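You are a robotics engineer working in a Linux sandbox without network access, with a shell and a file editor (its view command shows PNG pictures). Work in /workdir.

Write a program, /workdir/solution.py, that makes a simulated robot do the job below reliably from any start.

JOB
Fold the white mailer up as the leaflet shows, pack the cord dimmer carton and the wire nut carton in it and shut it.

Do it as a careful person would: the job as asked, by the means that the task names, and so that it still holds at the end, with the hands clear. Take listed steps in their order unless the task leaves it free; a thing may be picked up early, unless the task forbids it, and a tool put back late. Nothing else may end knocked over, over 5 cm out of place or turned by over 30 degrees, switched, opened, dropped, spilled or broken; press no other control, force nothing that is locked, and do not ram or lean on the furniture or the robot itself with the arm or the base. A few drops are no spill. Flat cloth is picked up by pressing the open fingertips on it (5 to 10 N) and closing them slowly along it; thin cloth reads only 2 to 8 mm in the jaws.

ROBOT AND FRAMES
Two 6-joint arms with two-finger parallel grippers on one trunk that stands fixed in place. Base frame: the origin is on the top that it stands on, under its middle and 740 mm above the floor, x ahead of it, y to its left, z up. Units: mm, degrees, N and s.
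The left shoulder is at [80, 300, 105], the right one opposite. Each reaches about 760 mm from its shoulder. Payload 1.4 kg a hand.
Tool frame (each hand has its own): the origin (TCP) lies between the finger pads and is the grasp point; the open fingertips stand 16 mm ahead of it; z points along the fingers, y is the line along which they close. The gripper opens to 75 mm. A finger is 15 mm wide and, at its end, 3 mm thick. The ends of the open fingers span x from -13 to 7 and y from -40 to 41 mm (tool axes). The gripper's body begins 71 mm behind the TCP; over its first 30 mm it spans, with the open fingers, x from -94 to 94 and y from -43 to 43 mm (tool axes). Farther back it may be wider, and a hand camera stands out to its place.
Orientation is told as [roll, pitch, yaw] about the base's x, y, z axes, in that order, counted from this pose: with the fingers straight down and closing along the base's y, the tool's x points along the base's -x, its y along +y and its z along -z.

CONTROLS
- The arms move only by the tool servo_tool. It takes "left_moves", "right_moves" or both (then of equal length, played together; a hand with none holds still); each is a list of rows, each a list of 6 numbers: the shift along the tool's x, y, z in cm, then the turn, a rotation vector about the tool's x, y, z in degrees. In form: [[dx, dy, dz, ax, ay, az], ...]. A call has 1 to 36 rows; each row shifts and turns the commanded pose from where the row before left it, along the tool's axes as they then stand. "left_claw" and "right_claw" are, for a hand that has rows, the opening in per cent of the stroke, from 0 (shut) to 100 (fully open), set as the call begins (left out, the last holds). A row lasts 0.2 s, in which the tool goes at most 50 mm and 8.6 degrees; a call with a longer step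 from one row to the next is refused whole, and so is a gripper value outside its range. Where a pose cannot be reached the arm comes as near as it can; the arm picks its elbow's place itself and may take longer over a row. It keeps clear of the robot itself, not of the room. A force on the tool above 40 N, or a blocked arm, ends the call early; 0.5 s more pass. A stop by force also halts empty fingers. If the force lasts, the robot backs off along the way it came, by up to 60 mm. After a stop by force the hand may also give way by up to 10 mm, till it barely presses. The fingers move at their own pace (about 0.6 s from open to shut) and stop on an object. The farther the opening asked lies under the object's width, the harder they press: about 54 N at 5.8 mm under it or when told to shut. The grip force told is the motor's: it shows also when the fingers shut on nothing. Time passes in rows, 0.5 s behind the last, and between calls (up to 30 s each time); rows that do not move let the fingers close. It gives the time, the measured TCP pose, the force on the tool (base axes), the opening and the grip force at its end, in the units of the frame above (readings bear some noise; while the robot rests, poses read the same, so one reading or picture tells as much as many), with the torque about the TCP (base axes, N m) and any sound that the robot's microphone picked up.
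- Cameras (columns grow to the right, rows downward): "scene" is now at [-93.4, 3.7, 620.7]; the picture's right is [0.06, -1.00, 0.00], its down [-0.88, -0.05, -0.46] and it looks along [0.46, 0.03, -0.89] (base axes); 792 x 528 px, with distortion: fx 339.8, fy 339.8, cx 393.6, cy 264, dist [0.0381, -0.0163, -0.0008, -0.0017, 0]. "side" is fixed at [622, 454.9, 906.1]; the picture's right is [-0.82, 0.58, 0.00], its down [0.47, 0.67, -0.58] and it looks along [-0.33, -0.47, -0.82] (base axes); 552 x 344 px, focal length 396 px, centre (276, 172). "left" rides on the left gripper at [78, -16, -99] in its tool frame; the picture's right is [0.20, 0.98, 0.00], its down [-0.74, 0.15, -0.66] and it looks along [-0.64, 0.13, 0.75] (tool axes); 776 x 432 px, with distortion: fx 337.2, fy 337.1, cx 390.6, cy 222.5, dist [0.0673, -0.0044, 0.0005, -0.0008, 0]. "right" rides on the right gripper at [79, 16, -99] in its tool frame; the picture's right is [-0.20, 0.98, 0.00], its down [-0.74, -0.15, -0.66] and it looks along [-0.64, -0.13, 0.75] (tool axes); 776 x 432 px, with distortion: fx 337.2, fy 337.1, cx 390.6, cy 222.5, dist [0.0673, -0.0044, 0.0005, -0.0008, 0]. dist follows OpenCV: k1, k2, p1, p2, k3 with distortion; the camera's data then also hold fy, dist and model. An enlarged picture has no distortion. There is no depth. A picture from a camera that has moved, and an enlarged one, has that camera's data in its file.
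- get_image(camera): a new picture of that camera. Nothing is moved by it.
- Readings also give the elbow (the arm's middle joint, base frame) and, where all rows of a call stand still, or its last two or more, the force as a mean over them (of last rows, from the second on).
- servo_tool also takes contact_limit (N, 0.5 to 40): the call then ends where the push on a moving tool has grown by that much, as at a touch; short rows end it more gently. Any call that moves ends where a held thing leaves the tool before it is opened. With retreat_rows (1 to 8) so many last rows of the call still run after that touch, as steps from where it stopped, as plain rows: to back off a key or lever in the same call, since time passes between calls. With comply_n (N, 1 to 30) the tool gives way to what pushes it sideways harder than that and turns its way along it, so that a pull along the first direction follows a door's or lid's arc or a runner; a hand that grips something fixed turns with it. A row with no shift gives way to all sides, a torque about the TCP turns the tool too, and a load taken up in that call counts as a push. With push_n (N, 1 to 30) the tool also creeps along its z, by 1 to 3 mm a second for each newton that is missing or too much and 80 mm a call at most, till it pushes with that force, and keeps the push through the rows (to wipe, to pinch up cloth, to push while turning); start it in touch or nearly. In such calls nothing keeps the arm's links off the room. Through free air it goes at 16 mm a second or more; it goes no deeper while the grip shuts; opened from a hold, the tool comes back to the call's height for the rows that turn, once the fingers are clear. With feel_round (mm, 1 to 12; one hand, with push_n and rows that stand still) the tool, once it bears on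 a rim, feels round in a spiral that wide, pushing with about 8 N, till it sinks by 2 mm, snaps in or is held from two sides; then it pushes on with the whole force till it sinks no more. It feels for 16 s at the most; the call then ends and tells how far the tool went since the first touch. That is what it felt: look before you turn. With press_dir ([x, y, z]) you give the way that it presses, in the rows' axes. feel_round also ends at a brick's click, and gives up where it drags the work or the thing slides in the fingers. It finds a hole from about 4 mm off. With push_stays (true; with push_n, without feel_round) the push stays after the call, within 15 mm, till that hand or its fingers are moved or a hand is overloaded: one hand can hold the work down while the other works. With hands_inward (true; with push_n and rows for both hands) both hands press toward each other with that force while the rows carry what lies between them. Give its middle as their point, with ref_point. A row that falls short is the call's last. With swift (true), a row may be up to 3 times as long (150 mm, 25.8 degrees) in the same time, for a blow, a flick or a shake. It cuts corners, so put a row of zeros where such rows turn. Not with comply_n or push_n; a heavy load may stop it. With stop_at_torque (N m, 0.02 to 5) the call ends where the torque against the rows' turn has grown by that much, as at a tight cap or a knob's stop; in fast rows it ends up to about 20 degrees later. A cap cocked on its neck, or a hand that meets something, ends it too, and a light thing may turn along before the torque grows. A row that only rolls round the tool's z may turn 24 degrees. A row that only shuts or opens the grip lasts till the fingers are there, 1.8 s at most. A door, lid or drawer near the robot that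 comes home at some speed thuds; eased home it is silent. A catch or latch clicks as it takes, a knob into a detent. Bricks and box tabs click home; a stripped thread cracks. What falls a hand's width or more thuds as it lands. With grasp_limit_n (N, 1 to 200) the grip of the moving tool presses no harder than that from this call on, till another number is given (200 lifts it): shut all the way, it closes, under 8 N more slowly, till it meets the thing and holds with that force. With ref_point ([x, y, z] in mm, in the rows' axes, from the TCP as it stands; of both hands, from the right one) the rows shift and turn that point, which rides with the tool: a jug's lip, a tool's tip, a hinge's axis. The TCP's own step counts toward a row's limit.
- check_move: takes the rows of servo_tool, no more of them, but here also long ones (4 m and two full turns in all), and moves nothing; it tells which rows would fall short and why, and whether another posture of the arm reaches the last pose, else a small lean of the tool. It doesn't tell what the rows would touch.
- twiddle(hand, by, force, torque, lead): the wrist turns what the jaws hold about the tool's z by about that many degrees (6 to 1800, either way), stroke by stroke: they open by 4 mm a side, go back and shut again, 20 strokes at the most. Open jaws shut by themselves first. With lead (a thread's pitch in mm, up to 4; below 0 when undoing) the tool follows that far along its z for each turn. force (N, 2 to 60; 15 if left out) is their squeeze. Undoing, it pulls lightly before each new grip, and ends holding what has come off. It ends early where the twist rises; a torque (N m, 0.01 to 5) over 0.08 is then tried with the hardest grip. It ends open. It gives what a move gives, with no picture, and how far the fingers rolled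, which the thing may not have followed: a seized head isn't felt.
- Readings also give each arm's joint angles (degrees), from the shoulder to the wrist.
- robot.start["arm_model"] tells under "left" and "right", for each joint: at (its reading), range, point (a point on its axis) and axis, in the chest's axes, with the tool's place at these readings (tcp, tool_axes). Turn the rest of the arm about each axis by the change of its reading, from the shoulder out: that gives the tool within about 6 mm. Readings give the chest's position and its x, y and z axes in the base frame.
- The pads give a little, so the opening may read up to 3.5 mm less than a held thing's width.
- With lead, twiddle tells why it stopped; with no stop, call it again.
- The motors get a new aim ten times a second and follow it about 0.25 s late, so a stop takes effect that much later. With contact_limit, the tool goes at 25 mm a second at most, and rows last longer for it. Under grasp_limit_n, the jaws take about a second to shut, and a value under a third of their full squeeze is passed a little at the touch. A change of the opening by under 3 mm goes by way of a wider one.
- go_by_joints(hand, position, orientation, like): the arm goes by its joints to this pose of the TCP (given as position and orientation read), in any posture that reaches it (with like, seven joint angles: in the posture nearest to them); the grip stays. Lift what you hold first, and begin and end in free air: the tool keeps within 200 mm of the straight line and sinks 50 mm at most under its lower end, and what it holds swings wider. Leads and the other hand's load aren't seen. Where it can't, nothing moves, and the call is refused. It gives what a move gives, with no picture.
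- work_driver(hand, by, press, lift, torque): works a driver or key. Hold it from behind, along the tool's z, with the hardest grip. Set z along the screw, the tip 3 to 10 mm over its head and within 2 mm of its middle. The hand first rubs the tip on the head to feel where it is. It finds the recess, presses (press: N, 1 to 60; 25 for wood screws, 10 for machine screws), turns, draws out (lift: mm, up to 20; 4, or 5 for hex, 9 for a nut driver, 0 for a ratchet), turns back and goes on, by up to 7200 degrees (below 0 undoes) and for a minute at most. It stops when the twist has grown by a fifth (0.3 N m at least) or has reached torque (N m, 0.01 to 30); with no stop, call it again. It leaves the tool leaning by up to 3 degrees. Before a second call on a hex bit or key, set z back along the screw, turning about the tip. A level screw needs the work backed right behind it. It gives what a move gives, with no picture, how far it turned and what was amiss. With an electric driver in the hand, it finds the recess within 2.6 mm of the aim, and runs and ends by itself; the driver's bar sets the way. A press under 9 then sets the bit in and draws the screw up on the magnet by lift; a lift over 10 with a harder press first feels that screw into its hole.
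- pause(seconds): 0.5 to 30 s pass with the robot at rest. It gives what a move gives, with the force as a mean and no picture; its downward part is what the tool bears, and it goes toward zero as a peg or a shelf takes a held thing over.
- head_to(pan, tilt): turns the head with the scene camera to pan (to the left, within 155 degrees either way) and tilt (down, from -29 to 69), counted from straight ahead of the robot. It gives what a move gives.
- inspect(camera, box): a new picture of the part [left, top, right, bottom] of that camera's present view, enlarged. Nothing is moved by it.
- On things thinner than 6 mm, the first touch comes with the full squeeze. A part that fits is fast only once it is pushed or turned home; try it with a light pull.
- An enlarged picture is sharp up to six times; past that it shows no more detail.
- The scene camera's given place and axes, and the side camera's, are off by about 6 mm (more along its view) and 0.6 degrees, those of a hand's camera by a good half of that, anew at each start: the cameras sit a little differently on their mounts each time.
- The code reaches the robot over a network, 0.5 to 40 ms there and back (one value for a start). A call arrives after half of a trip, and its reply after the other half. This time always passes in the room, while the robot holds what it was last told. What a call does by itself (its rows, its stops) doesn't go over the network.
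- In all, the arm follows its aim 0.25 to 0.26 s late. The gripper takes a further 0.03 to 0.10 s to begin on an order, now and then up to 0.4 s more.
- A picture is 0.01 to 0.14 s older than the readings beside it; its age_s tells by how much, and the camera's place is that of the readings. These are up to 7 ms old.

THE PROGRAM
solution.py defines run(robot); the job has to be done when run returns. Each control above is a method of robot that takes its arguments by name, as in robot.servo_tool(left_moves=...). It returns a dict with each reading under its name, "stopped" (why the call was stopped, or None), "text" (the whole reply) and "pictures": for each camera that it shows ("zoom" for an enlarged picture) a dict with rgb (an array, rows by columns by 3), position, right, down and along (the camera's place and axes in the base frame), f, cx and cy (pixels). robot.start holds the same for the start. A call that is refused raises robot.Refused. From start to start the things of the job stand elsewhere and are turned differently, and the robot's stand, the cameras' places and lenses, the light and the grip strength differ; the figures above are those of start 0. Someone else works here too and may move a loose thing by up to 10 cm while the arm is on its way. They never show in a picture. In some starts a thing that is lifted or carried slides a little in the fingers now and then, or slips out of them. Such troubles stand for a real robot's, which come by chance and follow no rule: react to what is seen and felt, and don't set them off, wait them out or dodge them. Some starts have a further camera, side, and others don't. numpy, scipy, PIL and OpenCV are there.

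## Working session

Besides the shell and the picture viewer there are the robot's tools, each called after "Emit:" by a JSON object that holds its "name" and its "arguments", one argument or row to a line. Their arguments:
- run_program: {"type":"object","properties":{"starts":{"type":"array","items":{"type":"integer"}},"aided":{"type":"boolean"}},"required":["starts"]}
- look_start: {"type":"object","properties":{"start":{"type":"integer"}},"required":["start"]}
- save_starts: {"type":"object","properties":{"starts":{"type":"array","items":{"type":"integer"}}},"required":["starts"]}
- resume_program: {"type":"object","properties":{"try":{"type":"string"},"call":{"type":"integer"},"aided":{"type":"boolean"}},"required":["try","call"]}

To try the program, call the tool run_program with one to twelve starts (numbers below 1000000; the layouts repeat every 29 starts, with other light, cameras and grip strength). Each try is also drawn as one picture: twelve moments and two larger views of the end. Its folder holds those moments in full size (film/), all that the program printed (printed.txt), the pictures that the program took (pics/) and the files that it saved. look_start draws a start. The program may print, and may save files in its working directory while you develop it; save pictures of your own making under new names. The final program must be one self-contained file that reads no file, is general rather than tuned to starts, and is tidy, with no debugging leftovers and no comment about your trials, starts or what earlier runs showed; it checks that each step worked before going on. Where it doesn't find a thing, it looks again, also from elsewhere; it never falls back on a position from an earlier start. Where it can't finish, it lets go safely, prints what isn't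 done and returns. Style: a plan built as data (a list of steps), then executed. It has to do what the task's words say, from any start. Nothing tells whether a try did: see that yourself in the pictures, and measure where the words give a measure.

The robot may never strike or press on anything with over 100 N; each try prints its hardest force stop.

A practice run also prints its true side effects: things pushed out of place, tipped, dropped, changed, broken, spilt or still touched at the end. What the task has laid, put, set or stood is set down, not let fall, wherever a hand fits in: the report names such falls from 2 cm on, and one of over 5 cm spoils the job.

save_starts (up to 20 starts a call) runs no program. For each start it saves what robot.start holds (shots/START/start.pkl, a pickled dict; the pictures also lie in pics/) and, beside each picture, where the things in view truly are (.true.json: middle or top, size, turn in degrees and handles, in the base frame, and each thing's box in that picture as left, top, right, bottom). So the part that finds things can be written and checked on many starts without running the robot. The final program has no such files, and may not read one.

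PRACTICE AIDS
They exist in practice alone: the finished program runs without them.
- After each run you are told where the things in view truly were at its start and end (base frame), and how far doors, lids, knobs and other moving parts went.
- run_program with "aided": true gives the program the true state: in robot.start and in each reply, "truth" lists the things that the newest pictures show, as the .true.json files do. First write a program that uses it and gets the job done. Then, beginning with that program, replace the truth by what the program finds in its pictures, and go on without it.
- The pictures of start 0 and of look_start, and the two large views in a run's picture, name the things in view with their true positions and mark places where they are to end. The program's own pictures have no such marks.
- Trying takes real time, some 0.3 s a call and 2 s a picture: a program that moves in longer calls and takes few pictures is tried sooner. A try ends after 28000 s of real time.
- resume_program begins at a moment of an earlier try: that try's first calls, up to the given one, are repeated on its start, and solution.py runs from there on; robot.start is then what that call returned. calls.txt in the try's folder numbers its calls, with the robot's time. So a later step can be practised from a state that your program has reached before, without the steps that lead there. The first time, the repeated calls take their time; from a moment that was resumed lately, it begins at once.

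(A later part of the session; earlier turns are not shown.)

```bash
cd /workdir; cat src/e_cal.py src/f_job.py src/g_ready.py
```

```text
# ---------------------------------------------------------------- calibration on the flat blank

ERROR_SPREAD = np.repeat([2, 2, 5, .8, 3, .3] * 2 + [9, .6], 3)


class Calibration:
    """Finds what the arms' readings and the cameras' poses are off by, from pictures of the flat blank."""

    def __init__(self, arms):
        self.arms, self.scene = arms, np.zeros(6)
        self.sightings, self.blanks = [], []

    def camera(self, name, told, reading):
        """The true pose of a camera, from the pose told for it and the reading of its hand."""
        if name in SIDE:
            return self.arms[name].true(reading) @ inv(reading) @ told @ twist(self.arms[name].errors[2])
        return pose(told[:3, 3]) @ twist(self.scene) @ pose(R=told[:3, :3])

    def add(self, view):
        """Keeps the camera's pose against the newest blank; tells whether the picture shows that well."""
        guess = flat(*self.blanks[-1])
        for blank in (guess, search(view, view.card(), card_faces({}), guess, range(-6, 7, 2), 40, 4)[1]):
            first = inv(blank) @ view.pose
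            x, cov, on_edge = trace(view, lambda x: (first @ twist(x), np.eye(4), {}), [20] * 3 + [5] * 3,
                                    (28, 16, 8, 4, 2), white=True)
            if on_edge.sum() > 50 and on_edge.mean() > 0.75:
                noise = np.diag([.3] * 3 + [.07] * 3) ** 2 * (1 if view.sight[0] in SIDE else 0.1)
                weights = np.linalg.inv(np.linalg.cholesky(cov + noise))
                self.sightings.append((view.sight, len(self.blanks) - 1, first @ twist(x), weights))
                return True
        return False

    def solve(self):
        """Fits all errors at once; tells how many pictures from each camera agree with them."""
        def misfit(x):
            self.arms['left'].errors, self.arms['right'].errors = x[:36].reshape(2, 3, 6)
            self.scene, self.blanks = x[36:42], list(x[42:].reshape(-1, 3))
            return np.ravel([weights @ untwist(inv(flat(*self.blanks[k]) @ seen) @ self.camera(*sight))
                             for sight, k, seen, weights in self.sightings])

        x = np.r_[np.zeros(42), np.ravel(self.blanks)]
        prior, first = 1 / np.r_[ERROR_SPREAD, np.full(len(x) - 42, 50)] ** 2, x.copy()
        for tolerance in (100, 30, 10, 5, 3, 3):
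            off = misfit(x)
            slope = np.array([misfit(x + 1e-4 * e) - off for e in np.eye(len(x))]).T / 1e-4
            trust = np.repeat(1 / (1 + (off.reshape(-1, 6) ** 2).mean(1) / tolerance ** 2) ** 2, 6)
            x = x - np.linalg.solve(slope.T * trust @ slope + np.diag(prior), slope.T * trust @ off + prior * (x - first))
        agree = abs(misfit(x).reshape(-1, 6)).max(1) < 7
        return Counter(sight[0] for (sight, *_), good in zip(self.sightings, agree) if good)


def viewpoints(arm, blank, count, seed):
    """A round of poses, as unlike each other as can be, from which the hand's camera sees the blank."""
    def safe(T, height=42, room=8):
        points = apply(T, HAND)
        return (points[:, 2].min() > height and points[:, 0].min() > 20 and points[:, 1].max() < 560 - 100 * (height > 40)
                and arm.room(T) > room and min(distance(points, a, b) for a, b in zip(other, other[1:])) > 125)

    random, options = np.random.default_rng(seed), []
    home, idle = parked(arm.hand, 45), OTHER[arm.hand]
    other = [F[:3, 3] for F in links(idle, joints_for(idle, parked(idle, 45)))]
    for _ in range(2500):
        azimuth, spin, tilt, x, y, height = random.uniform((0, 0, 0, -130, -90, 45), (360, 360, 58, 90, 90, 110))
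        R = leaning(azimuth, tilt, spin)
        eye, along = R @ (78, 0, -115) + height * Z, R @ (-.64, 0, .75)
        T = placed(apply(blank, (x, y, height)) - (eye - along * eye[2] / along[2]), R)
        if along[2] < -0.5 and safe(T):
            options.append(T)
    joints = np.array([arm.joints(T) for T in [home] + options]) * [1, 1, 1, 1, 1, .4]
    tour, novelty = [home, home], np.linalg.norm(joints[1:] - joints[0], axis=1)
    while len(tour) < count + 2 and novelty.max(initial=0) > 0:
        k = novelty.argmax()
        T, novelty[k] = options[k], 0
        legs = [arm.between(A, T) + arm.between(T, B) for A, B in zip(tour, tour[1:])]
        detours = [len(leg) - len(arm.between(A, B)) for leg, A, B in zip(legs, tour, tour[1:])]
        fits = (i for i in np.argsort(detours)[:2] if all(safe(P, 30, 0) for P in legs[i]))
        for i in itertools.islice(fits, 1):
            tour.insert(i + 1, T)
            novelty = np.minimum(novelty, np.linalg.norm(joints[1:] - joints[k + 1], axis=1))
    return tour[1:-1]


# ---------------------------------------------------------------- the robot at its work

Carton = namedtuple('Carton', 'colour size level')
CARTONS = {'cord dimmer carton': Carton('blue', (110, 50, 18), 3), 'wire nut carton': Carton('red', (75, 48, 18), 21)}
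HALF_TURN = flat(0, 0, 180)
MAP_CENTRE, MAP_SPAN, MAP_STEP = np.array([150, 0, 0]), 750, 5


def map_cells(points):
    """The columns and rows of these points in the map of the table."""
    return np.round((np.asarray(points)[..., :2] - MAP_CENTRE[:2] + MAP_SPAN) / MAP_STEP).astype('i4')


class Job(Rig):
    """The robot, with what it knows of the mailer, the cartons and the free table top."""

    def __init__(self, robot):
        super().__init__(robot)
        self.calibration = Calibration(self.arm)
        self.box, self.angles = flat(250, 50, 0), Counter()
        self.seen, self.bare = np.zeros((2,) + (2 * MAP_SPAN // MAP_STEP + 1,) * 2, bool)
        self.wide, self.cartons = None, {}
        self.table_edge, self.home = None, None

    def on(self, hand, T):
        """A pose for the left hand at the turned box, or its mirror image for the right one, in the base frame."""
        return self.box @ HALF_TURN @ sided(hand, T)

    def reach(self, targets, widths=None, **options):
        """Moves the hands through free air, where need be by way of their parking poses."""
        paths = {}
        for hand, T in targets.items():
            arm = self.arm[hand]
            routes = [[self.goal(hand)] + [parked(hand, swung) for swung in by] + [T] for by in ((), (0,), (45,))]
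            routes = [sum(map(arm.between, stops, stops[1:]), stops[:1]) for stops in routes]
            paths[hand] = max(routes, key=lambda route: min(arm.clearance(route), 0))[1:]
        self.play(paths, widths, **options)
        for hand in targets:
            if np.greater(gap(read_pose(self.reply, hand), self.aim[hand]), (4, 1.2)).any():
                self.anchor(hand)

    def park(self, swung=0):
        self.reach({h: parked(h, swung) for h in SIDE if gap(self.goal(h), parked(h, swung))[0] > 15})

    def withdraw(self):
        """Lets go of whatever card is held and takes the hands away from the work."""
        for hand, arm in self.arm.items():
            T = self.now(hand)
            try:
                if T[2, 3] < 140:
                    self.go(hand, T, width=max(self.width(hand) + 8, 26), grasp_limit_n=200)
                    ways = [backed(T, 70), raised(backed(T, 35), 40), raised(T, 60), backed(T, 35)]
                    self.go(hand, next((way for way in ways if arm.room(way) > 1), T), mm=15)
            except Trouble:
                self.aim[hand] = arm.reading(parked(hand))
                self.anchor(hand)
        self.park()

    def view(self, camera='scene', points=None):
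        """A new picture; one of the scene is enlarged on the points, if any are given."""
        if points is None:
            picture = self.robot.get_image(camera=camera)['pictures'][camera]
        else:
            uv, size = self.wide.project(points), np.array(self.wide.rgb.shape[1::-1])
            half = min((np.ptp(uv, axis=0) / size).max() + 0.05, 0.98) * size / 2
            middle = np.clip((uv.min(0) + uv.max(0)) / 2, half, size - half)
            box = np.r_[middle - half, middle + half].astype(int).tolist()
            picture = self.robot.inspect(camera=camera, box=box)['pictures']['zoom']
        view = View(picture, self.reply, camera)
        view.pose = self.calibration.camera(*view.sight)
        if camera == 'scene' and points is None:
            self.wide = view
        return view

    def map_table(self, view):
        self.seen |= view.from_above(view.free, MAP_CENTRE, MAP_SPAN, MAP_STEP) > 0.5
        self.bare |= view.from_above(view.bare(), MAP_CENTRE, MAP_SPAN, MAP_STEP) > 0.5

    def table_top(self):
        """The cells of the map that lie within the table's outline."""
        bare = cv2.morphologyEx(self.bare.astype('u1'), cv2.MORPH_OPEN, np.ones((5, 5)))
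        return cv2.fillConvexPoly(np.zeros_like(bare), cv2.convexHull(cv2.findNonZero(bare)), 1)

    def close_view(self):
        return self.view(points=np.vstack([apply(self.box, points) for points, _ in card_faces(self.angles)]))

    def measure(self, view, expected):
        """Fits the mailer's pose and creases to the picture; tells whether it is well seen."""
        def state(x):
            return view.pose, box @ flat(*x[:3]), Counter({**angles, **{c: angles[c] + d for c, d in zip(free, x[3:])}})

        angles, fits = Counter({**self.angles, **expected}), []
        box = shift_onto_edges(view, self.box, angles, 120, 6, range(-28, 29, 4), below=70, every=3)
        box = shift_onto_edges(view, box, angles, 8, 2, range(-3, 4), below=70)
        for wall in ('back', 'front'):
            if angles[wall] and wall not in expected:
                angles[wall] = fold_onto_edges(view, box, angles, wall, angles[wall] - 10, angles[wall] + 10)
        change = {crease: angle - self.angles[crease] for crease, angle in expected.items()}
        for share in (1, 0.5, 0):
            fit = Counter({**angles, **{crease: self.angles[crease] + share * d for crease, d in change.items()}})
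            for crease, d in change.items():
                span = 12 + abs(d) * min(share, 1 - share)
                fit[crease] = fold_onto_edges(view, box, fit, crease, fit[crease] - span, fit[crease] + span)
            fits.append(fit)
        angles = max(fits, key=lambda fit: edge_match(view, box, fit, 2)[0])
        free = [crease for crease in PANELS if crease in expected or angles[crease]]
        spread = [6 if crease in (*expected, 'front', 'back') else 0.6 for crease in free]
        x, _, on_edge = trace(view, state, [5, 5, 2] + spread, (3, 2.5, 2.5))
        seen = on_edge.sum() > 0.5 * len(on_edge) + 20
        self.box, self.angles = state(x)[1], state(x)[2] if seen else self.angles
        return seen

    def look(self, expected=()):
        """Finds how the mailer lies and how far its creases are folded, given those that are expected to have changed."""
        expected, last = dict(expected), self.box
        for swung in (0, 0, 45, 45):
            before = self.box
            if self.measure(self.close_view(), expected) and gap(before, self.box)[0] < 30:
                return
            if gap(before, self.box)[0] < 30 or swung:
                self.park(45)
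                self.box = shift_onto_edges(self.view(), last, {**self.angles, **expected}, 160, 8, range(0, 360, 6), every=4)
        self.box = last
        raise Trouble('the mailer is not seen')

    def confirm(self):
        """Makes sure, just before touching it, that the mailer still lies where it was seen."""
        view = self.close_view()
        found = shift_onto_edges(view, self.box, self.angles, 120, 6, range(-28, 29, 4), every=4)
        found = shift_onto_edges(view, found, self.angles, 8, 2, range(-3, 4))
        here, there = (edge_match(view, box, self.angles, 3)[0] for box in (self.box, found))
        if np.greater(gap(self.box, found), (6, 2.5)).any() and there > here + 25:
            raise Trouble('the mailer was moved')

    def spot(self, view, name, guess, radius):
        """The pose of a carton near `guess`, if the picture shows it there."""
        colour, (length, width, height), _ = CARTONS[name]
        likeness, faces = view.tinted(colour), carton_faces(length, width, height)
        _, place = search(view, likeness, faces, guess, range(0, 360, 15), radius, 4, 12)
        fits = [search(view, likeness, faces, T, range(-12, 13, 2), 6, 1.5, 12)
                for T in (place, place @ flat(0, 0.2 * width, 180))]
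        stripe = block(np.linspace(-0.4, 0.4, 9) * length, [-0.4 * width], [height])
        whiteness = [sample(view.rgb.min(2), view.project(apply(T, stripe))[None]).mean() for _, T in fits]
        return fits[np.argmax(whiteness)][1] if max(fits[0][0], fits[1][0]) > 0.1 else None

    def find_carton(self, name):
        """Where a carton was left; else looks for it from the head, with the arms here and there, then from the hands."""
        if name in self.cartons:
            return self.cartons.pop(name)
        for swung in (0, 45):
            self.park(swung)
            place = self.spot(self.view(), name, flat(*MAP_CENTRE[:2], 0), 720)
            if place is not None:
                return place
        for hand, swung in itertools.product(SIDE, (25, 50, 0, 75)):
            T = sided(hand, turn((60, 300, 0), Z, swung) @ placed((280, 300, 150), leaning(180, 15, 240)))
            self.reach({hand: T}, {hand: 75})
            view = self.view(hand)
            self.map_table(view)
            place = self.spot(view, name, level(T), 300)
            if place is not None:
                return place
        raise Trouble('the %s is not seen' % name)


# ---------------------------------------------------------------- getting ready

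WORK = flat(280, 0, 30)


def find_blank(job):
    for pan, tilt in ((0, 62), (35, 55), (-35, 55)):
        job.reply = job.robot.head_to(pan=pan, tilt=tilt)
        view = job.view()
        score, job.box = search(view, view.card(), card_faces({}), flat(250, 50, 0), range(0, 360, 6), 380, 6)
        if score > 0.4:
            break
    else:
        raise Trouble('the flat mailer is not seen')
    if gap(job.box, WORK)[0] > 340 or gap(job.box, WORK)[1] > 100:
        raise Stuck('the mailer does not lie where both hands can work on it')
    if pan:
        job.reply = job.robot.head_to(pan=0, tilt=62)
    for hand in SIDE:
        job.anchor(hand)
    job.park(45)
    job.view()


def calibrate(job, count):
    """Takes pictures of the blank until `count` from each hand agree, and fits the robot's errors to them."""
    calibration = job.calibration
    job.park(45)
    calibration.blanks.append([*job.box[:2, 3], yaw_of(job.box)])
    if not calibration.add(job.close_view()):
        raise Trouble('the blank is not well seen')
    agree = calibration.solve()
    for hand in SIDE:
        kept, blank = len(calibration.sightings), flat(*calibration.blanks[-1])
        for T in viewpoints(job.arm[hand], blank, count + 2 - agree[hand], len(calibration.blanks)):
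            job.travel({hand: T})
            calibration.add(job.view(hand))
        job.park(45)
        job.box = blank
        job.look()
        if np.greater(gap(job.box, blank), (4, 1.2)).any():
            del calibration.sightings[kept:]
            raise Trouble('the mailer was moved')
        agree = calibration.solve()
    job.wide.pose = calibration.camera(*job.wide.sight)
    if min(agree[hand] for hand in SIDE) < 0.6 * count or not agree['scene']:
        raise Trouble('too few pictures agree')


def survey(job):
    """Maps the table top and chooses a place for the box where all of its floor is borne."""
    for swung in (45, 0):
        job.park(swung)
        job.map_table(job.view())
    column, row = map_cells((0, 0))
    job.table_edge = MAP_STEP * (job.table_top()[row, column:].sum() - 0.5)
    job.home = flat(min(job.table_edge - 58, 285), 0, 180)
    if job.home[0, 3] < 235:
        raise Trouble('the table is too narrow')


def grasp(arm, place, play=0):
    """How to take a carton across its width, and the room there is on its way to the box. Where there is
    no room for a straight grip, it may be askew, leaning or off the middle by `play`, if that is given."""
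    ways = itertools.product(np.linspace(-play, play, 5), (0, -30, 30), (0, -12, 12, -22, 22)) if play else [(0, 0, 0)]
    options = []
    for (shift, skew, lean), s in itertools.product(ways, (1, -1)):
        T = place @ flat(shift, 0, skew) @ tool((0, 0, 5), s * X, (lean, 0))
        room = min(arm.room(T), arm.room(raised(T, 55)))
        if room > 0 and not (shift or skew):
            way = arm.along(raised(T, 25), sided(arm.hand, tool((290, 260, 30), Y)))
            room = min(room, 8 + min(map(arm.room, way)))
        options.append((min(room, 10) + room / 1000 - (abs(shift) + abs(skew) + abs(lean)) / 6, T, room))
    return max(options, key=lambda option: option[0])[1:]


def take(job, name, place, play=0):
    """Grips a carton, after a look from close by. Gives the hand and its pose against the carton."""
    hand = 'left' if place[1, 3] > 0 else 'right'
    for _ in range(4):
        grip = inv(place) @ grasp(job.arm[hand], place, play)[0]
        job.reach({hand: raised(place @ grip, 55)}, {hand: 75}, grasp_limit_n=200)
        seen = job.spot(job.view(hand), name, place, 130)
        if seen is None:
            raise Trouble('the %s is gone' % name)
        seen = min(seen, seen @ HALF_TURN, key=lambda T: gap(place, T)[1])
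        there, place = np.less(gap(place, seen), (20, 15)).all(), seen
        if there:
            job.go(hand, raised(place @ grip, 35), place @ grip, mm=20)
            job.grip(hand, 0, 22)
            if -5 < job.width(hand) - CARTONS[name].size[1] < (22 if play else 5):
                return hand, grip
            break
    raise Trouble('the %s is not in the fingers' % name)


def needed_room(job):
    """For each cell of the table's map, how far it is from where the blank or a hand will pass."""
    free = np.ones(job.seen.shape, 'u1')
    for K in [job.box] + line(job.box, WORK, 15, 4):
        for points, _ in card_faces({}):
            cv2.fillConvexPoly(free, map_cells(apply(K, points)), 0)
    for x in (job.home[0, 3], 310):
        cv2.circle(free, map_cells((x, 0)).tolist(), 230 // MAP_STEP, 0, -1)
    cv2.fillConvexPoly(free, cv2.convexHull(map_cells(apply(job.home, block((-45, 30), (-275, 275), [0])))), 0)
    return cv2.distanceTransform(free, cv2.DIST_L2, 5) * MAP_STEP


def least_under(distances, name, places):
    """For each place of a carton, the least of the map's distances under it."""
    length, width, _ = CARTONS[name].size
    outline = block(np.linspace(-length, length, 5) / 2, np.linspace(-width, width, 3) / 2, [0])
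    cells = np.clip(map_cells([apply(place, outline) for place in places]), 0, len(distances) - 1)
    return distances[cells[..., 1], cells[..., 0]].min(1)


def free_places(job, arm, name, place):
    """Places for a carton that are out of the way and from which it can be taken again, the best first."""
    bare = cv2.medianBlur((job.bare | ~job.seen).astype('u1'), 5)
    cv2.circle(bare, map_cells(place[:3, 3]).tolist(), int(CARTONS[name].size[0] / 2 + 25) // MAP_STEP, 1, -1)
    cv2.rectangle(bare, *map_cells([arm.foot - PLATE, arm.foot + PLATE]).tolist(), 0, -1)
    bare = cv2.distanceTransform(bare & job.table_top(), cv2.DIST_L2, 5) * MAP_STEP
    spots = np.array([flat(x, y * SIDE[arm.hand], yaw)
                      for x, y, yaw in itertools.product(range(-30, 330, 10), range(120, 560, 10), range(0, 180, 15))])
    margins = least_under(np.minimum(bare, needed_room(job)), name, spots)
    merits = np.minimum(margins, 30) - np.linalg.norm(spots[:, :3, 3] - place[:3, 3], axis=1) / 40
    return (spots[k] for k in np.argsort(-merits) if margins[k] > 6 and grasp(arm, spots[k])[1] > 12)


def clear_away(job, name):
    """Moves a carton aside if it lies in the way of the folding, or where it cannot be taken upright."""
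    place = job.find_carton(name)
    arm = job.arm['left' if place[1, 3] > 0 else 'right']
    if least_under(needed_room(job), name, [place]) > 12 and grasp(arm, place)[1] > 6:
        job.cartons[name] = place
        return
    spots = free_places(job, arm, name, place)
    hand, grip = take(job, name, place, 0.3 * CARTONS[name].size[0])
    goals = (spot @ K @ grip for spot in itertools.islice(spots, 150) for K in (np.eye(4), HALF_TURN))
    lifted = raised(job.goal(hand), 16)
    ways = (arm.along(lifted, raised(T, 16), bulge) for T in goals if arm.room(T) > 5 for bulge in (0, 55, 105))
    way = next((way for way in ways if min(map(arm.room, way)) > -5), None)
    if way is None:
        raise Trouble('there is no free place for the %s' % name)
    goal = raised(way[-1], -16)
    job.play({hand: [lifted] + way + line(way[-1], raised(goal, -1), 8)}, carrying=True)
    job.grip(hand, 75)
    job.go(hand, raised(goal, 55))
    job.cartons[name] = level(goal @ inv(grip))


def press_points(job, path):
    """For both hands, a pose on the blank that has room all along its path."""
    stages, options = path[::max(1, len(path) // 3)] + path[-1:], {}
    for hand, arm in job.arm.items():
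        options[hand] = []
        for point, spin in itertools.product(((0, 118), (0, 180), (82, 108), (85, 55), (-85, 108), (-85, 55), (-170, 55)),
                                             range(0, 360, 30)):
            T = sided(hand, tool((*point, 3), toward(spin)))
            room = min(arm.room(P) for P in [K @ T for K in stages] + [raised(K @ T, 50) for K in (path[0], path[-1])])
            if room > 0 and (path[-1] @ T)[0, 3] < min(job.table_edge - 15, 345):
                options[hand].append((min(room, 25) - abs(spin - 180) / 40 - abs(point[0]) / 40, T))
    pairs = [(a + b, {'left': A, 'right': B}) for (a, A), (b, B) in itertools.product(*options.values())
             if cdist(apply(A, HAND), apply(B, HAND)).min() > 100 and gap(A, B)[0] > 200]
    if not pairs:
        raise Trouble('the hands cannot both reach the blank')
    return max(pairs, key=lambda pair: pair[0])[1]


def draw_blank(job):
    """Draws the blank under both hands' fingertips to where it is folded."""
    for _ in range(3):
        job.look()
        if np.less(gap(job.box, WORK), (14, 5)).all():
            return
        path = [job.box] + line(job.box, WORK, 12, 3)
        holds = press_points(job, path)
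        job.reach({h: raised(job.box @ T, 50) for h, T in holds.items()}, {h: 30 for h in SIDE})
        job.confirm()
        job.go_both({h: raised(job.box @ T, 8) for h, T in holds.items()})
        job.go_both({h: raised(job.box @ T, -3.5) for h, T in holds.items()}, mm=6)
        job.steer({h: [raised(K @ T, -3.5) for K in path[1:]] for h, T in holds.items()}, (1, 1, 0))
        job.go_both({h: raised(WORK @ T, -3.5) for h, T in holds.items()})
        job.go_both({h: raised(WORK @ T, 50) for h, T in holds.items()})
        job.box = WORK
        job.park(45)
    raise Trouble('the blank does not follow the fingers')
```

```bash
cd /workdir; cat src/h_fold.py; cat dev/h.py; ls runs/071_start36
```

```text
# ---------------------------------------------------------------- front wall and back wall

CREASE = np.array([51.5, 0, 1.5])
CORNER_GRIP = pointing((86.5, 66, 1.5), toward(30), toward(120))
MIDDLE_GRIP = pointing((86.5, -25, 1.5), toward(0), toward(-90))


def front_wall(angle):
    return folded({'front': angle})['front']


def pinch(job, hand, what):
    job.grip(hand, 0)
    if not 1 < job.width(hand) < 4.5:
        raise Trouble('the %s is not in the fingers' % what)


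def release(job, hand, width=30, back=60):
    job.grip(hand, width, rows=2)
    job.go(hand, backed(job.goal(hand), back))


def break_front_edge(job):
    """Squeezes the flat front wall between crease and edge and rolls it up, so that its edge stays off the table."""
    def at(angle, width, depth, x=44):
        return job.box @ tool((x, 40, 3 - depth), Y, (-angle, 0), (1, -width / 2, 16))

    job.reach({'left': at(-2.5, 75, -50)}, {'left': 75})
    job.confirm()
    job.go('left', at(-2.5, 75, -8))
    job.go('left', at(-2.5, 75, 14), mm=7)
    job.grip('left', 45, 13, 1)
    width = job.width('left')
    x = apply(inv(job.box) @ job.now('left'), (1, -width / 2, 16))[0]
    if width < 55:
        raise Trouble('the finger missed the edge of the front wall')
    job.go('left', at(13, width, 14, x), deg=3)
    job.wait(5)
    job.go('left', at(6.5, job.width('left'), 12, x), deg=4)
    job.go('left', at(6.5, 75, 10, x), width=75, grasp_limit_n=200)
    job.go('left', at(5, 75, -2, x), at(0, 75, -50, x))


def take_front_wall(job):
    """Wedges a finger under the front wall, pinches it and folds it up, while the other hand holds the blank."""
    def wedge(x, z):
        return job.box @ placed((x, 70, z), (front_wall(40) @ CORNER_GRIP)[:3, :3], (7, 18, 16))

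    def wall(angle):
        return job.box @ front_wall(angle) @ CORNER_GRIP

    hold, first = job.box @ placed((-175, -110, 3), leaning(240, 8, 150)), max(job.angles['front'], 40)
    if job.angles['front'] < 25:
        job.reach({'right': raised(hold, 50), 'left': wedge(126, 40)}, {'right': 10, 'left': 30})
        job.confirm()
        job.go_both({'right': raised(hold, 7), 'left': wedge(124, 6)})
        job.go_both({'right': raised(hold, -8), 'left': wedge(124, -0.5)}, mm=5)
        job.go('left', wedge(106, -0.5), mm=5)
    else:
        job.reach({'left': backed(wall(first), 45)}, {'left': 50})
        job.confirm()
    job.go('left', wall(first), mm=6)
    pinch(job, 'left', 'front wall')
    job.play({'left': [raised(wall(a), -4) for a in np.linspace(first + 5, 80, 6)]})
    if job.angles['front'] < 25:
        job.go('right', raised(hold, 60))
    return inv(job.box @ front_wall(80)) @ job.now('left')


def raise_walls(job):
    """With the back wall held flat, swings the floor over onto it by the front wall, and back again."""
    def carrying(box, swing, angle, slide=0):
        return box @ pose(apply(turn(CREASE * [-1, 1, 1], -Y, swing), CREASE) - CREASE + slide * X) @ front_wall(angle) @ grip

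    def wall_at(swing):
        return np.interp(swing, (0, 50, 85, 120, 141), (80, 72, 76, 98, 114))

    def swung(swing, strut, push, slide):
        force = job.box[:3, :3] @ rot(-Y, swing) @ (-strut, 0, push)
        return job.arm['left'].loaded(carrying(job.box, swing, wall_at(swing), slide), force, apply(inv(grip), CREASE + 60 * Y))

    grip = take_front_wall(job)
    job.play({'left': [carrying(K, 0, 80) for K in line(job.box, flat(322, -5, -4), 12, 4)]})
    job.box = level(job.now('left') @ inv(carrying(np.eye(4), 0, 80)))
    hold = job.box @ placed((-94, -64, 3), leaning(221, 40, 292))
    job.travel({'right': raised(hold, 60)}, {'right': 0})
    job.go('right', raised(hold, 10), hold)
    job.go('right', job.arm['right'].loaded(hold, -18 * Z))
    job.play({'left': [swung(a, 4 + a / 60, 1 + a / 50, -6) for a in np.linspace(6, 117, 19)]})
    job.go('right', hold, backed(hold, 55), pose((0, -45, 125)) @ backed(hold, 55), parked('right'))
    job.play({'left': [swung(a, 5, 4, -4) for a in np.linspace(122, 141, 4)]})
    job.wait(9)
    job.play({'left': [swung(a, 5, 1, 4) for a in np.linspace(135, 100, 6)]
              + [swung(a, 5, -1.5, 8) for a in np.linspace(95, 55, 8)]})
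    shift = untwist(inv(job.box) @ flat(305, -10, 0))
    job.play({'left': [carrying(job.box @ twist(shift * k / 9), a, wall_at(a)) for k, a in enumerate(np.linspace(48, 0, 9), 1)]})
    job.box = job.box @ twist(shift)
    job.play({'left': [raised(carrying(job.box, 0, a), -4) for a in np.linspace(85, 120, 6)]})
    job.wait(7)
    job.go('left', carrying(job.box, 0, 75))
    release(job, 'left', 40, 50)


def slide_box(job, hand, grip, path, look=True):
    """Pinches the front wall and slides the box along the path."""
    T = job.box @ front_wall(job.angles['front']) @ grip
    job.reach({hand: backed(T, 50)}, {hand: 32})
    if look:
        job.confirm()
    job.go(hand, T)
    pinch(job, hand, 'front wall')
    grip = inv(job.box) @ job.now(hand)
    job.play({hand: [K @ grip for K in path]})
    job.box = level(job.now(hand) @ inv(grip))
    release(job, hand, 32, 60)


def at_home(job):
    return np.less(gap(job.box, job.home), (20, 6)).all() and job.box[0, 3] < job.table_edge - 48


def turn_box(job):
    """Turns the box so that its front wall faces the robot; also brings it back if it has strayed."""
    far = -60 < yaw_of(job.box) < 100
    if far:
        slide_box(job, 'left', CORNER_GRIP, line(job.box, flat(min(job.table_edge - 30, 300), 15, 111), 12, 7.2))
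    if not at_home(job):
        hand = 'left' if job.box[1, 3] > -50 else 'right'
        slide_box(job, hand, sided(hand, MIDDLE_GRIP), line(job.box, job.home, 12, 6), not far)


# ---------------------------------------------------------------- ears
# From here on, poses are given for the left hand at the turned box; Job.on mirrors them for the right one.

def panel(name, angles):
    return HALF_TURN @ folded(angles)[name]


@contextmanager
def side_held(job, hand, approach, width):
    """Holds the flat side panel down with the other hand, while this one begins at `approach`."""
    other = OTHER[hand]
    hold = job.on(other, placed((0, 180, 3), leaning(90, 20, 90)))
    job.reach({other: backed(hold, 70), hand: approach}, {other: 66, hand: width})
    job.confirm()
    job.go(other, backed(hold, 10), hold)
    job.go(other, job.arm[other].loaded(hold, -22 * Z))
    yield
    job.go(other, hold, backed(hold, 70))


def stand_front_wall(job):
    """Pushes the front wall far inward, so that it springs back to upright."""
    def at(angle, off=0):
        F = panel('front', {'front': angle})
        R = leaning(150, np.interp(angle, (70, 120), (34, 16)), 95)
        return job.on('left', poking(apply(F, (103.5, -35, -off)), F[:3, 2], R))

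    first = job.angles['front']
    with side_held(job, 'left', raised(at(first, 18), 50), 0):
        job.go('left', at(first, 18), *[at(a) for a in np.linspace(first, 140, 9)])
        for force, angle in ((12, 146), (20, 150)):
            inward = (job.box @ front_wall(angle))[:3, 2]
            job.go('left', job.arm['left'].loaded(at(angle), force * unit(inward - 0.5 * Z)))
        job.wait(11)
        job.go('left', *[at(a) for a in np.linspace(142, 85, 7)], at(85, 12), raised(at(85, 12), 50))


def fold_back_ear(job, hand):
    """Pushes the ear round low down, where the wall does not give way."""
    def at(angle, off=0):
        F = panel('left back ear', {'back': job.angles['back'], 'left back ear': angle})
        u = np.clip((angle - 15) / 130, 0, 1)
        R = leaning(*[np.interp(angle, (10, 65, 145), v) for v in ((93, 120, 172), (56, 54, 36), (182, 215, 90))])
        point = apply(F, (-63.5 - 8 * u, u - 123, 0)) - off * unit(F[:3, 2] * [1, 1, 0])
        return job.on(hand, poking(point, F[:3, 2], R))

    first = job.angles[hand + ' back ear']
    with side_held(job, hand, backed(at(first, 24), 60), 0):
        job.go(hand, at(first, 24))
        job.go(hand, *[at(a) for a in np.linspace(first, 135, 16)], mm=9, deg=8.4)
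        job.wait(9)
        job.go(hand, *[at(a) for a in np.linspace(127, 110, 4)], deg=8.4)
        job.go(hand, raised(at(110), 75))


def fold_front_ear(job, hand):
    """Pinches the ear and folds it far round."""
    def at(angle):
        grip = pointing((85.5, -118, 1.5), toward(-8), toward(82))
        F = panel('left front ear', {'front': min(job.angles['front'], 85), 'left front ear': angle})
        return job.on(hand, F @ turn(apply(grip, TIP), -X, max(18 - angle, 0)) @ grip)

    first = job.angles[hand + ' front ear']
    with side_held(job, hand, backed(at(first), 60), 48):
        job.go(hand, at(first))
        job.play({hand: [at(a) for a in np.linspace(first, max(first, 18), 7)]}, {hand: 0})
        job.play({hand: [at(a) for a in np.linspace(max(first, 18) + 7, 149, 17)]})
        job.wait(8)
        job.go(hand, *[at(a) for a in np.linspace(142, 115, 5)])
        release(job, hand, 26)


# ---------------------------------------------------------------- side walls
# The worker's knots: how far out and how high its inner fingertip is, its lean outward and toward the robot, its x.

RAISE = [(194, 25, 52, -3, -12), (183, 50, 53, -2, -12), (167, 75, 50, 5, -12), (150, 93, 46, 15, -12),
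         (131, 106, 42, 24, -12), (110, 113, 36, 28, -12), (88, 116, 30, 30, -12), (68, 112, 24, 32, -12)]
OVER = [(54, 102, 20, 35, -8), (46, 86, 17, 37, -4), (46, 68, 15, 38, 0)]
DOWN = [(44, 54, 10, 40, 4), (42, 40, 5, 41, 8), (41, 22, 0, 41, 9)]


def roll_side(job, hand):
    """Raises a side panel, rolls it over the ears and squeezes its tab into the slot.
    The other hand, on the lid, tips the box to let a finger under, then holds it down with the back wall upright."""
    def worker(out, z, lean_out, lean_in, x, width=0):
        return job.on(hand, placed((x, out, z), rot(X, -lean_out) @ leaning(180, lean_in, 180), (1, -width / 2, 16)))

    def holder(angle):
        return job.on(other, panel('back', {'back': angle}) @ pointing((-156.5, -66, 1.5), toward(250), toward(340)))

    def on_top(z):
        return job.on(hand, placed((0, 84, z), leaning(180, 18, 90), (1.5, 0, 16)))

    other, lean, clicks = OTHER[hand], job.angles['back'], job.clicks
    near, upright = backed(holder(lean), 68), holder(max(lean, 84))
    tipped = job.on(hand, turn((0, -88, 0), X, 5)) @ inv(job.on(hand, np.eye(4))) @ upright
    job.reach({other: turn(apply(near, TIP), Z, 10 * SIDE[other]) @ near, hand: worker(250, 60, 48, -3, -12)},
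              {other: 50, hand: 0})
    job.confirm()
    job.go_both({other: holder(lean), hand: worker(240, 6, 48, -3, -12)})
    pinch(job, other, 'lid')
    job.go(other, upright, raised(tipped, 3))
    job.go(hand, worker(197, 5, 48, -3, -12), mm=10)
    job.go(other, upright, job.arm[other].loaded(upright, -18 * Z), mm=10)
    job.go(hand, *[worker(*k) for k in RAISE], mm=12)
    job.go(hand, worker(*RAISE[-1], 50), width=50, mm=9)
    job.go(hand, *[worker(*k, 50) for k in OVER], mm=12)
    job.go(other, job.arm[other].loaded(holder(91), -12 * Z + 2.5 * job.box[:3, 0]))
    job.go(hand, *[worker(*k, 50) for k in DOWN], mm=12)
    job.go(hand, worker(59, 20, 0, 41, 9, 32), width=32, mm=8)
    job.go(hand, worker(80, 21, 0, 39, 9, 10), width=0)
    job.grip(hand, 0, 8, 2)
    job.go(hand, worker(80, 10, 0, 39, 9, 10), mm=3)
    job.go(hand, worker(80, 14, 0, 39, 9, 10), width=30, grasp_limit_n=200)
    job.go(hand, backed(job.goal(hand), 80))
    job.go(hand, on_top(100), width=0)
    job.go(hand, on_top(69), on_top(66), job.arm[hand].loaded(on_top(66), -22 * Z))
    job.go(other, holder(90), holder(83), mm=6)
    job.grip(other, 44)
    job.go(other, backed(holder(85), 73))
    job.go(hand, on_top(66), on_top(100))
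    if job.clicks == clicks:
        raise Trouble('the tab did not click into its slot')


# ======== development harness ========
import pickle, glob, os, time, traceback
np.set_printoptions(precision=1, suppress=True, linewidth=200)
USE_TRUTH = False
STOP_AFTER = None
os.makedirs('views', exist_ok=True)
_f = open('log.txt', 'w', buffering=1); _S = dict(n=0, step='', truth={}, K=np.eye(4), job=None)
def log(*a): print(*a, file=_f)
def short(n): return ''.join(w[:2] for w in n.split())
def tname(n): return n[13:].replace(' wall top', ' top').replace('lid wing', 'wing').replace(' wall', '').replace('tuck ', '')
def tangles(): return {tname(n): t['now'] for n, t in _S['truth'].items() if 'now' in t and n.startswith('white mailer')}
def tbox():
    t = _S['truth'].get('white mailer'); return t and flat(t['centre'][0], t['centre'][1], t['yaw'] - 90)
def tstr():
    t = _S['truth'].get('white mailer')
    if not t: return ''
    return 'M(%d %d %d %d t%d) ' % (*t['centre'], t['yaw'] - 90, t['tilt']) + ' '.join('%s=%.0f' % (short(n), a) for n, a in tangles().items() if abs(a) > 2.5 and abs(a - _S.get('shown', {}).get(n, 0)) > 2)
class Spy:
    def __init__(s, robot): s.r, s.start, s.Refused = robot, robot.start, robot.Refused; s.note(robot.start)
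    def note(s, r):
        for t in r.get('truth') or []:
            o = _S['truth'].get(t['name'])
            if o and 'size' in t and 'centre' in t and 'inside' not in t['name'] and np.linalg.norm(np.subtract(o['centre'], t['centre'])) > 12 and t['name'] != 'white mailer': log('   MOVED', t['name'], o['centre'], t['centre'], t.get('yaw'), t.get('tilt'))
            _S['truth'][t['name']] = t
    def __getattr__(s, n):
        def f(**k):
            r = getattr(s.r, n)(**k); s.note(r); _S['last'] = r
            if n in ('servo_tool', 'go_by_joints', 'pause'):
                fr = [x for x in traceback.extract_stack()[:-1] if x.name not in ('go', 'travel', 'go_both', 'grip', 'play', 'reach', 'steer', 'wait', 'both', 'pinch', 'release', '__enter__', '__exit__', 'f', 'anchor', 'park')][-1]
                _S['pend'] = (fr.name, fr.line[:38], [h for h in SIDE if h + '_moves' in k or k.get('hand') == h], n)
                t = ' | '.join(l for l in r['text'].split('\n') if l and not l.startswith(('t:', 'left_', 'right_', 'chest', 'head', 'truth')) and 'joints allow' not in l and not l.startswith('stops so far'))[:300]
                if t: log('   TEXT', t)
            return r
        return f
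def after(self):
    if 'pend' not in _S: return
    name, src, hands, n = _S.pop('pend'); o = '%6.1f %-38s' % (self.reply['t'], src if n != 'go_by_joints' else 'ANCHOR')
    for h in hands:
        B = inv(self.box); T, C = B @ self.now(h), B @ self.goal(h)
        o += ' %s %s lag%s F%.0f w%.1f' % (h[0], apply(T, TIP).round().astype(int), (apply(T, TIP) - apply(C, TIP)).round().astype(int), np.linalg.norm(self.reply[h + '_ft_force']), self.width(h))
    log(o, tstr()); _S['shown'] = {**_S.get('shown', {}), **{n: a for n, a in tangles().items() if abs(a - _S.get('shown', {}).get(n, 0)) > 2}}
def wrap(cls, name):
    old = getattr(cls, name)
    def f(self, *a, **k):
        try: return old(self, *a, **k)
        finally: after(self)
    setattr(cls, name, f)
for _n in ('play', 'wait', 'anchor'): wrap(Rig, _n)
def keep(job, view, tag, **more):
    _S['n'] += 1
    pickle.dump(dict(picture=view.lens, reply={k: v for k, v in job.reply.items() if k not in ('pictures', 'truth')}, camera=view.sight[0], pose=view.pose, truth=dict(_S['truth']), K=_S['K'], box=job.box, angles=dict(job.angles), step=_S['step'], **more), open('views/%03d_%s.pkl' % (_S['n'], tag), 'wb'))
def verdict(job, tag):
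    T = tbox(); o = '  %s box(%.1f %.1f %.1f)' % (tag, *job.box[:2, 3], yaw_of(job.box))
    if T is not None:
        d = untwist(inv(_S['K'] @ T) @ job.box); A = tangles()
        o += ' err(%.1f %.1f %.1f) ' % tuple(d[[0, 1, 5]]) + ' '.join('%s=%.0f/%.0f' % (short(n), job.angles[n], a) for n, a in A.items() if abs(job.angles[n] - a) > 2.5)
    else: o += ' '.join(' %s=%.0f' % (short(n), a) for n, a in job.angles.items() if abs(a) > 2)
    log(o)
_look, _cv, _confirm, _spot = Job.look, Job.close_view, Job.confirm, Job.spot
def cv(self, *a, **k):
    v = _cv(self, *a, **k); keep(self, v, _S.get('why', 'x'), expected=_S.get('expected')); return v
def look(self, expected=(), *a, **k):
    _S['why'], _S['expected'] = 'look', dict(expected); c = time.process_time()
    if USE_TRUTH and (self.angles or expected):
        self.view(); old = self.box, Counter(self.angles); dict.update(self.angles, expected); self.close_view(); self.angles = Counter({n: a for n, a in tangles().items() if abs(a) > 1}); self.box = _S['K'] @ tbox(); r = None
    else:
        r = _look(self, expected, *a, **k)
    if not any(self.angles.values()) and tbox() is not None: _S['K'] = self.box @ inv(tbox())
    verdict(self, 'LOOK cpu%.1f' % (time.process_time() - c)); return r
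def confirm(self, *a, **k):
    _S['why'], _S['expected'] = 'confirm', None
    if USE_TRUTH:
        self.close_view()
        if np.greater(gap(_S['K'] @ tbox(), self.box), (9, 4)).any(): raise Trouble('the mailer was moved')
    else: return _confirm(self, *a, **k)
def spot(self, view, name, guess, radius):
    P = _spot(self, view, name, guess, radius); t = _S['truth'].get(name); keep(self, view, 'spot', name=name, guess=guess)
    log('  SPOT', view.sight[0], name[:4], None if P is None else (P[:3, 3].round(), round(yaw_of(P))), t and ((_S['K'] @ pose(t['centre']))[:3, 3].round(), t['yaw'])); return P
Job.look, Job.close_view, Job.confirm, Job.spot = look, cv, confirm, spot
_solve = Calibration.solve
def solve(self):
    r = _solve(self); log('  CAL', dict(r), 'of', dict(Counter(s[0][0] for s in self.sightings)), 'scene', self.scene, *[self.arms[h].errors[0] for h in SIDE]); return r
Calibration.solve = solve
_perform = perform
def perform(job, step, *a):
    k = PLAN.index(step); _S['step'] = step.what
    if k < _S.get('first', 0): return
    if STOP_AFTER is not None and k > STOP_AFTER: raise Stuck('dev stop')
    state = {n: v for n, v in job.__dict__.items() if n not in ('robot', 'reply', 'wide')}
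    pickle.dump((k, job.reply['t'], job.reply['left_position'], job.reply['right_position']), open('views/key_%02d.pkl' % k, 'wb'))
    pickle.dump((_S['K'], {h: job.arm[h].errors for h in SIDE}, job.calibration.scene, job.calibration.sightings, job.calibration.blanks, {n: v for n, v in state.items() if n not in ('arm', 'calibration')}), open('views/state_%02d.pkl' % k, 'wb'))
    log('STEP %d %s t=%.1f' % (k, step.what, job.reply['t'])); _S['shown'] = {}
    try: return _perform(job, step, *a)
    except Exception as e: log('  EXC', repr(e), traceback.format_exc()[-700:] if not isinstance(e, (Stuck, Trouble)) else ''); raise
_print = print
def print(*a, **k):
    if 'file' not in k: _print('  SAY', *a, file=_f)
    _print(*a, **k)
_init = Job.__init__
def init(self, robot):
    _init(self, Spy(robot)); r = robot.start
    if r['t'] > 0:
        for f in sorted(glob.glob('/workdir/runs/*/views/key_*.pkl'), reverse=True):
            k, t, L, R = pickle.load(open(f, 'rb'))
            if -0.3 < r['t'] - t < 6 and np.allclose(L, r['left_position'], atol=.6) and np.allclose(R, r['right_position'], atol=.6) and k == _S.setdefault('first', k):
                _S['K'], E, self.calibration.scene, self.calibration.sightings, self.calibration.blanks, st = pickle.load(open(f.replace('key_', 'state_'), 'rb'))
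                for h in SIDE: self.arm[h].errors = E[h]
                self.__dict__.update(st); self.view(); log('restored', f); break
        else: raise SystemExit('no state')
Job.__init__ = init
calls.txt
film
film.png
log.txt
pics
printed.txt
solution.py
views
```

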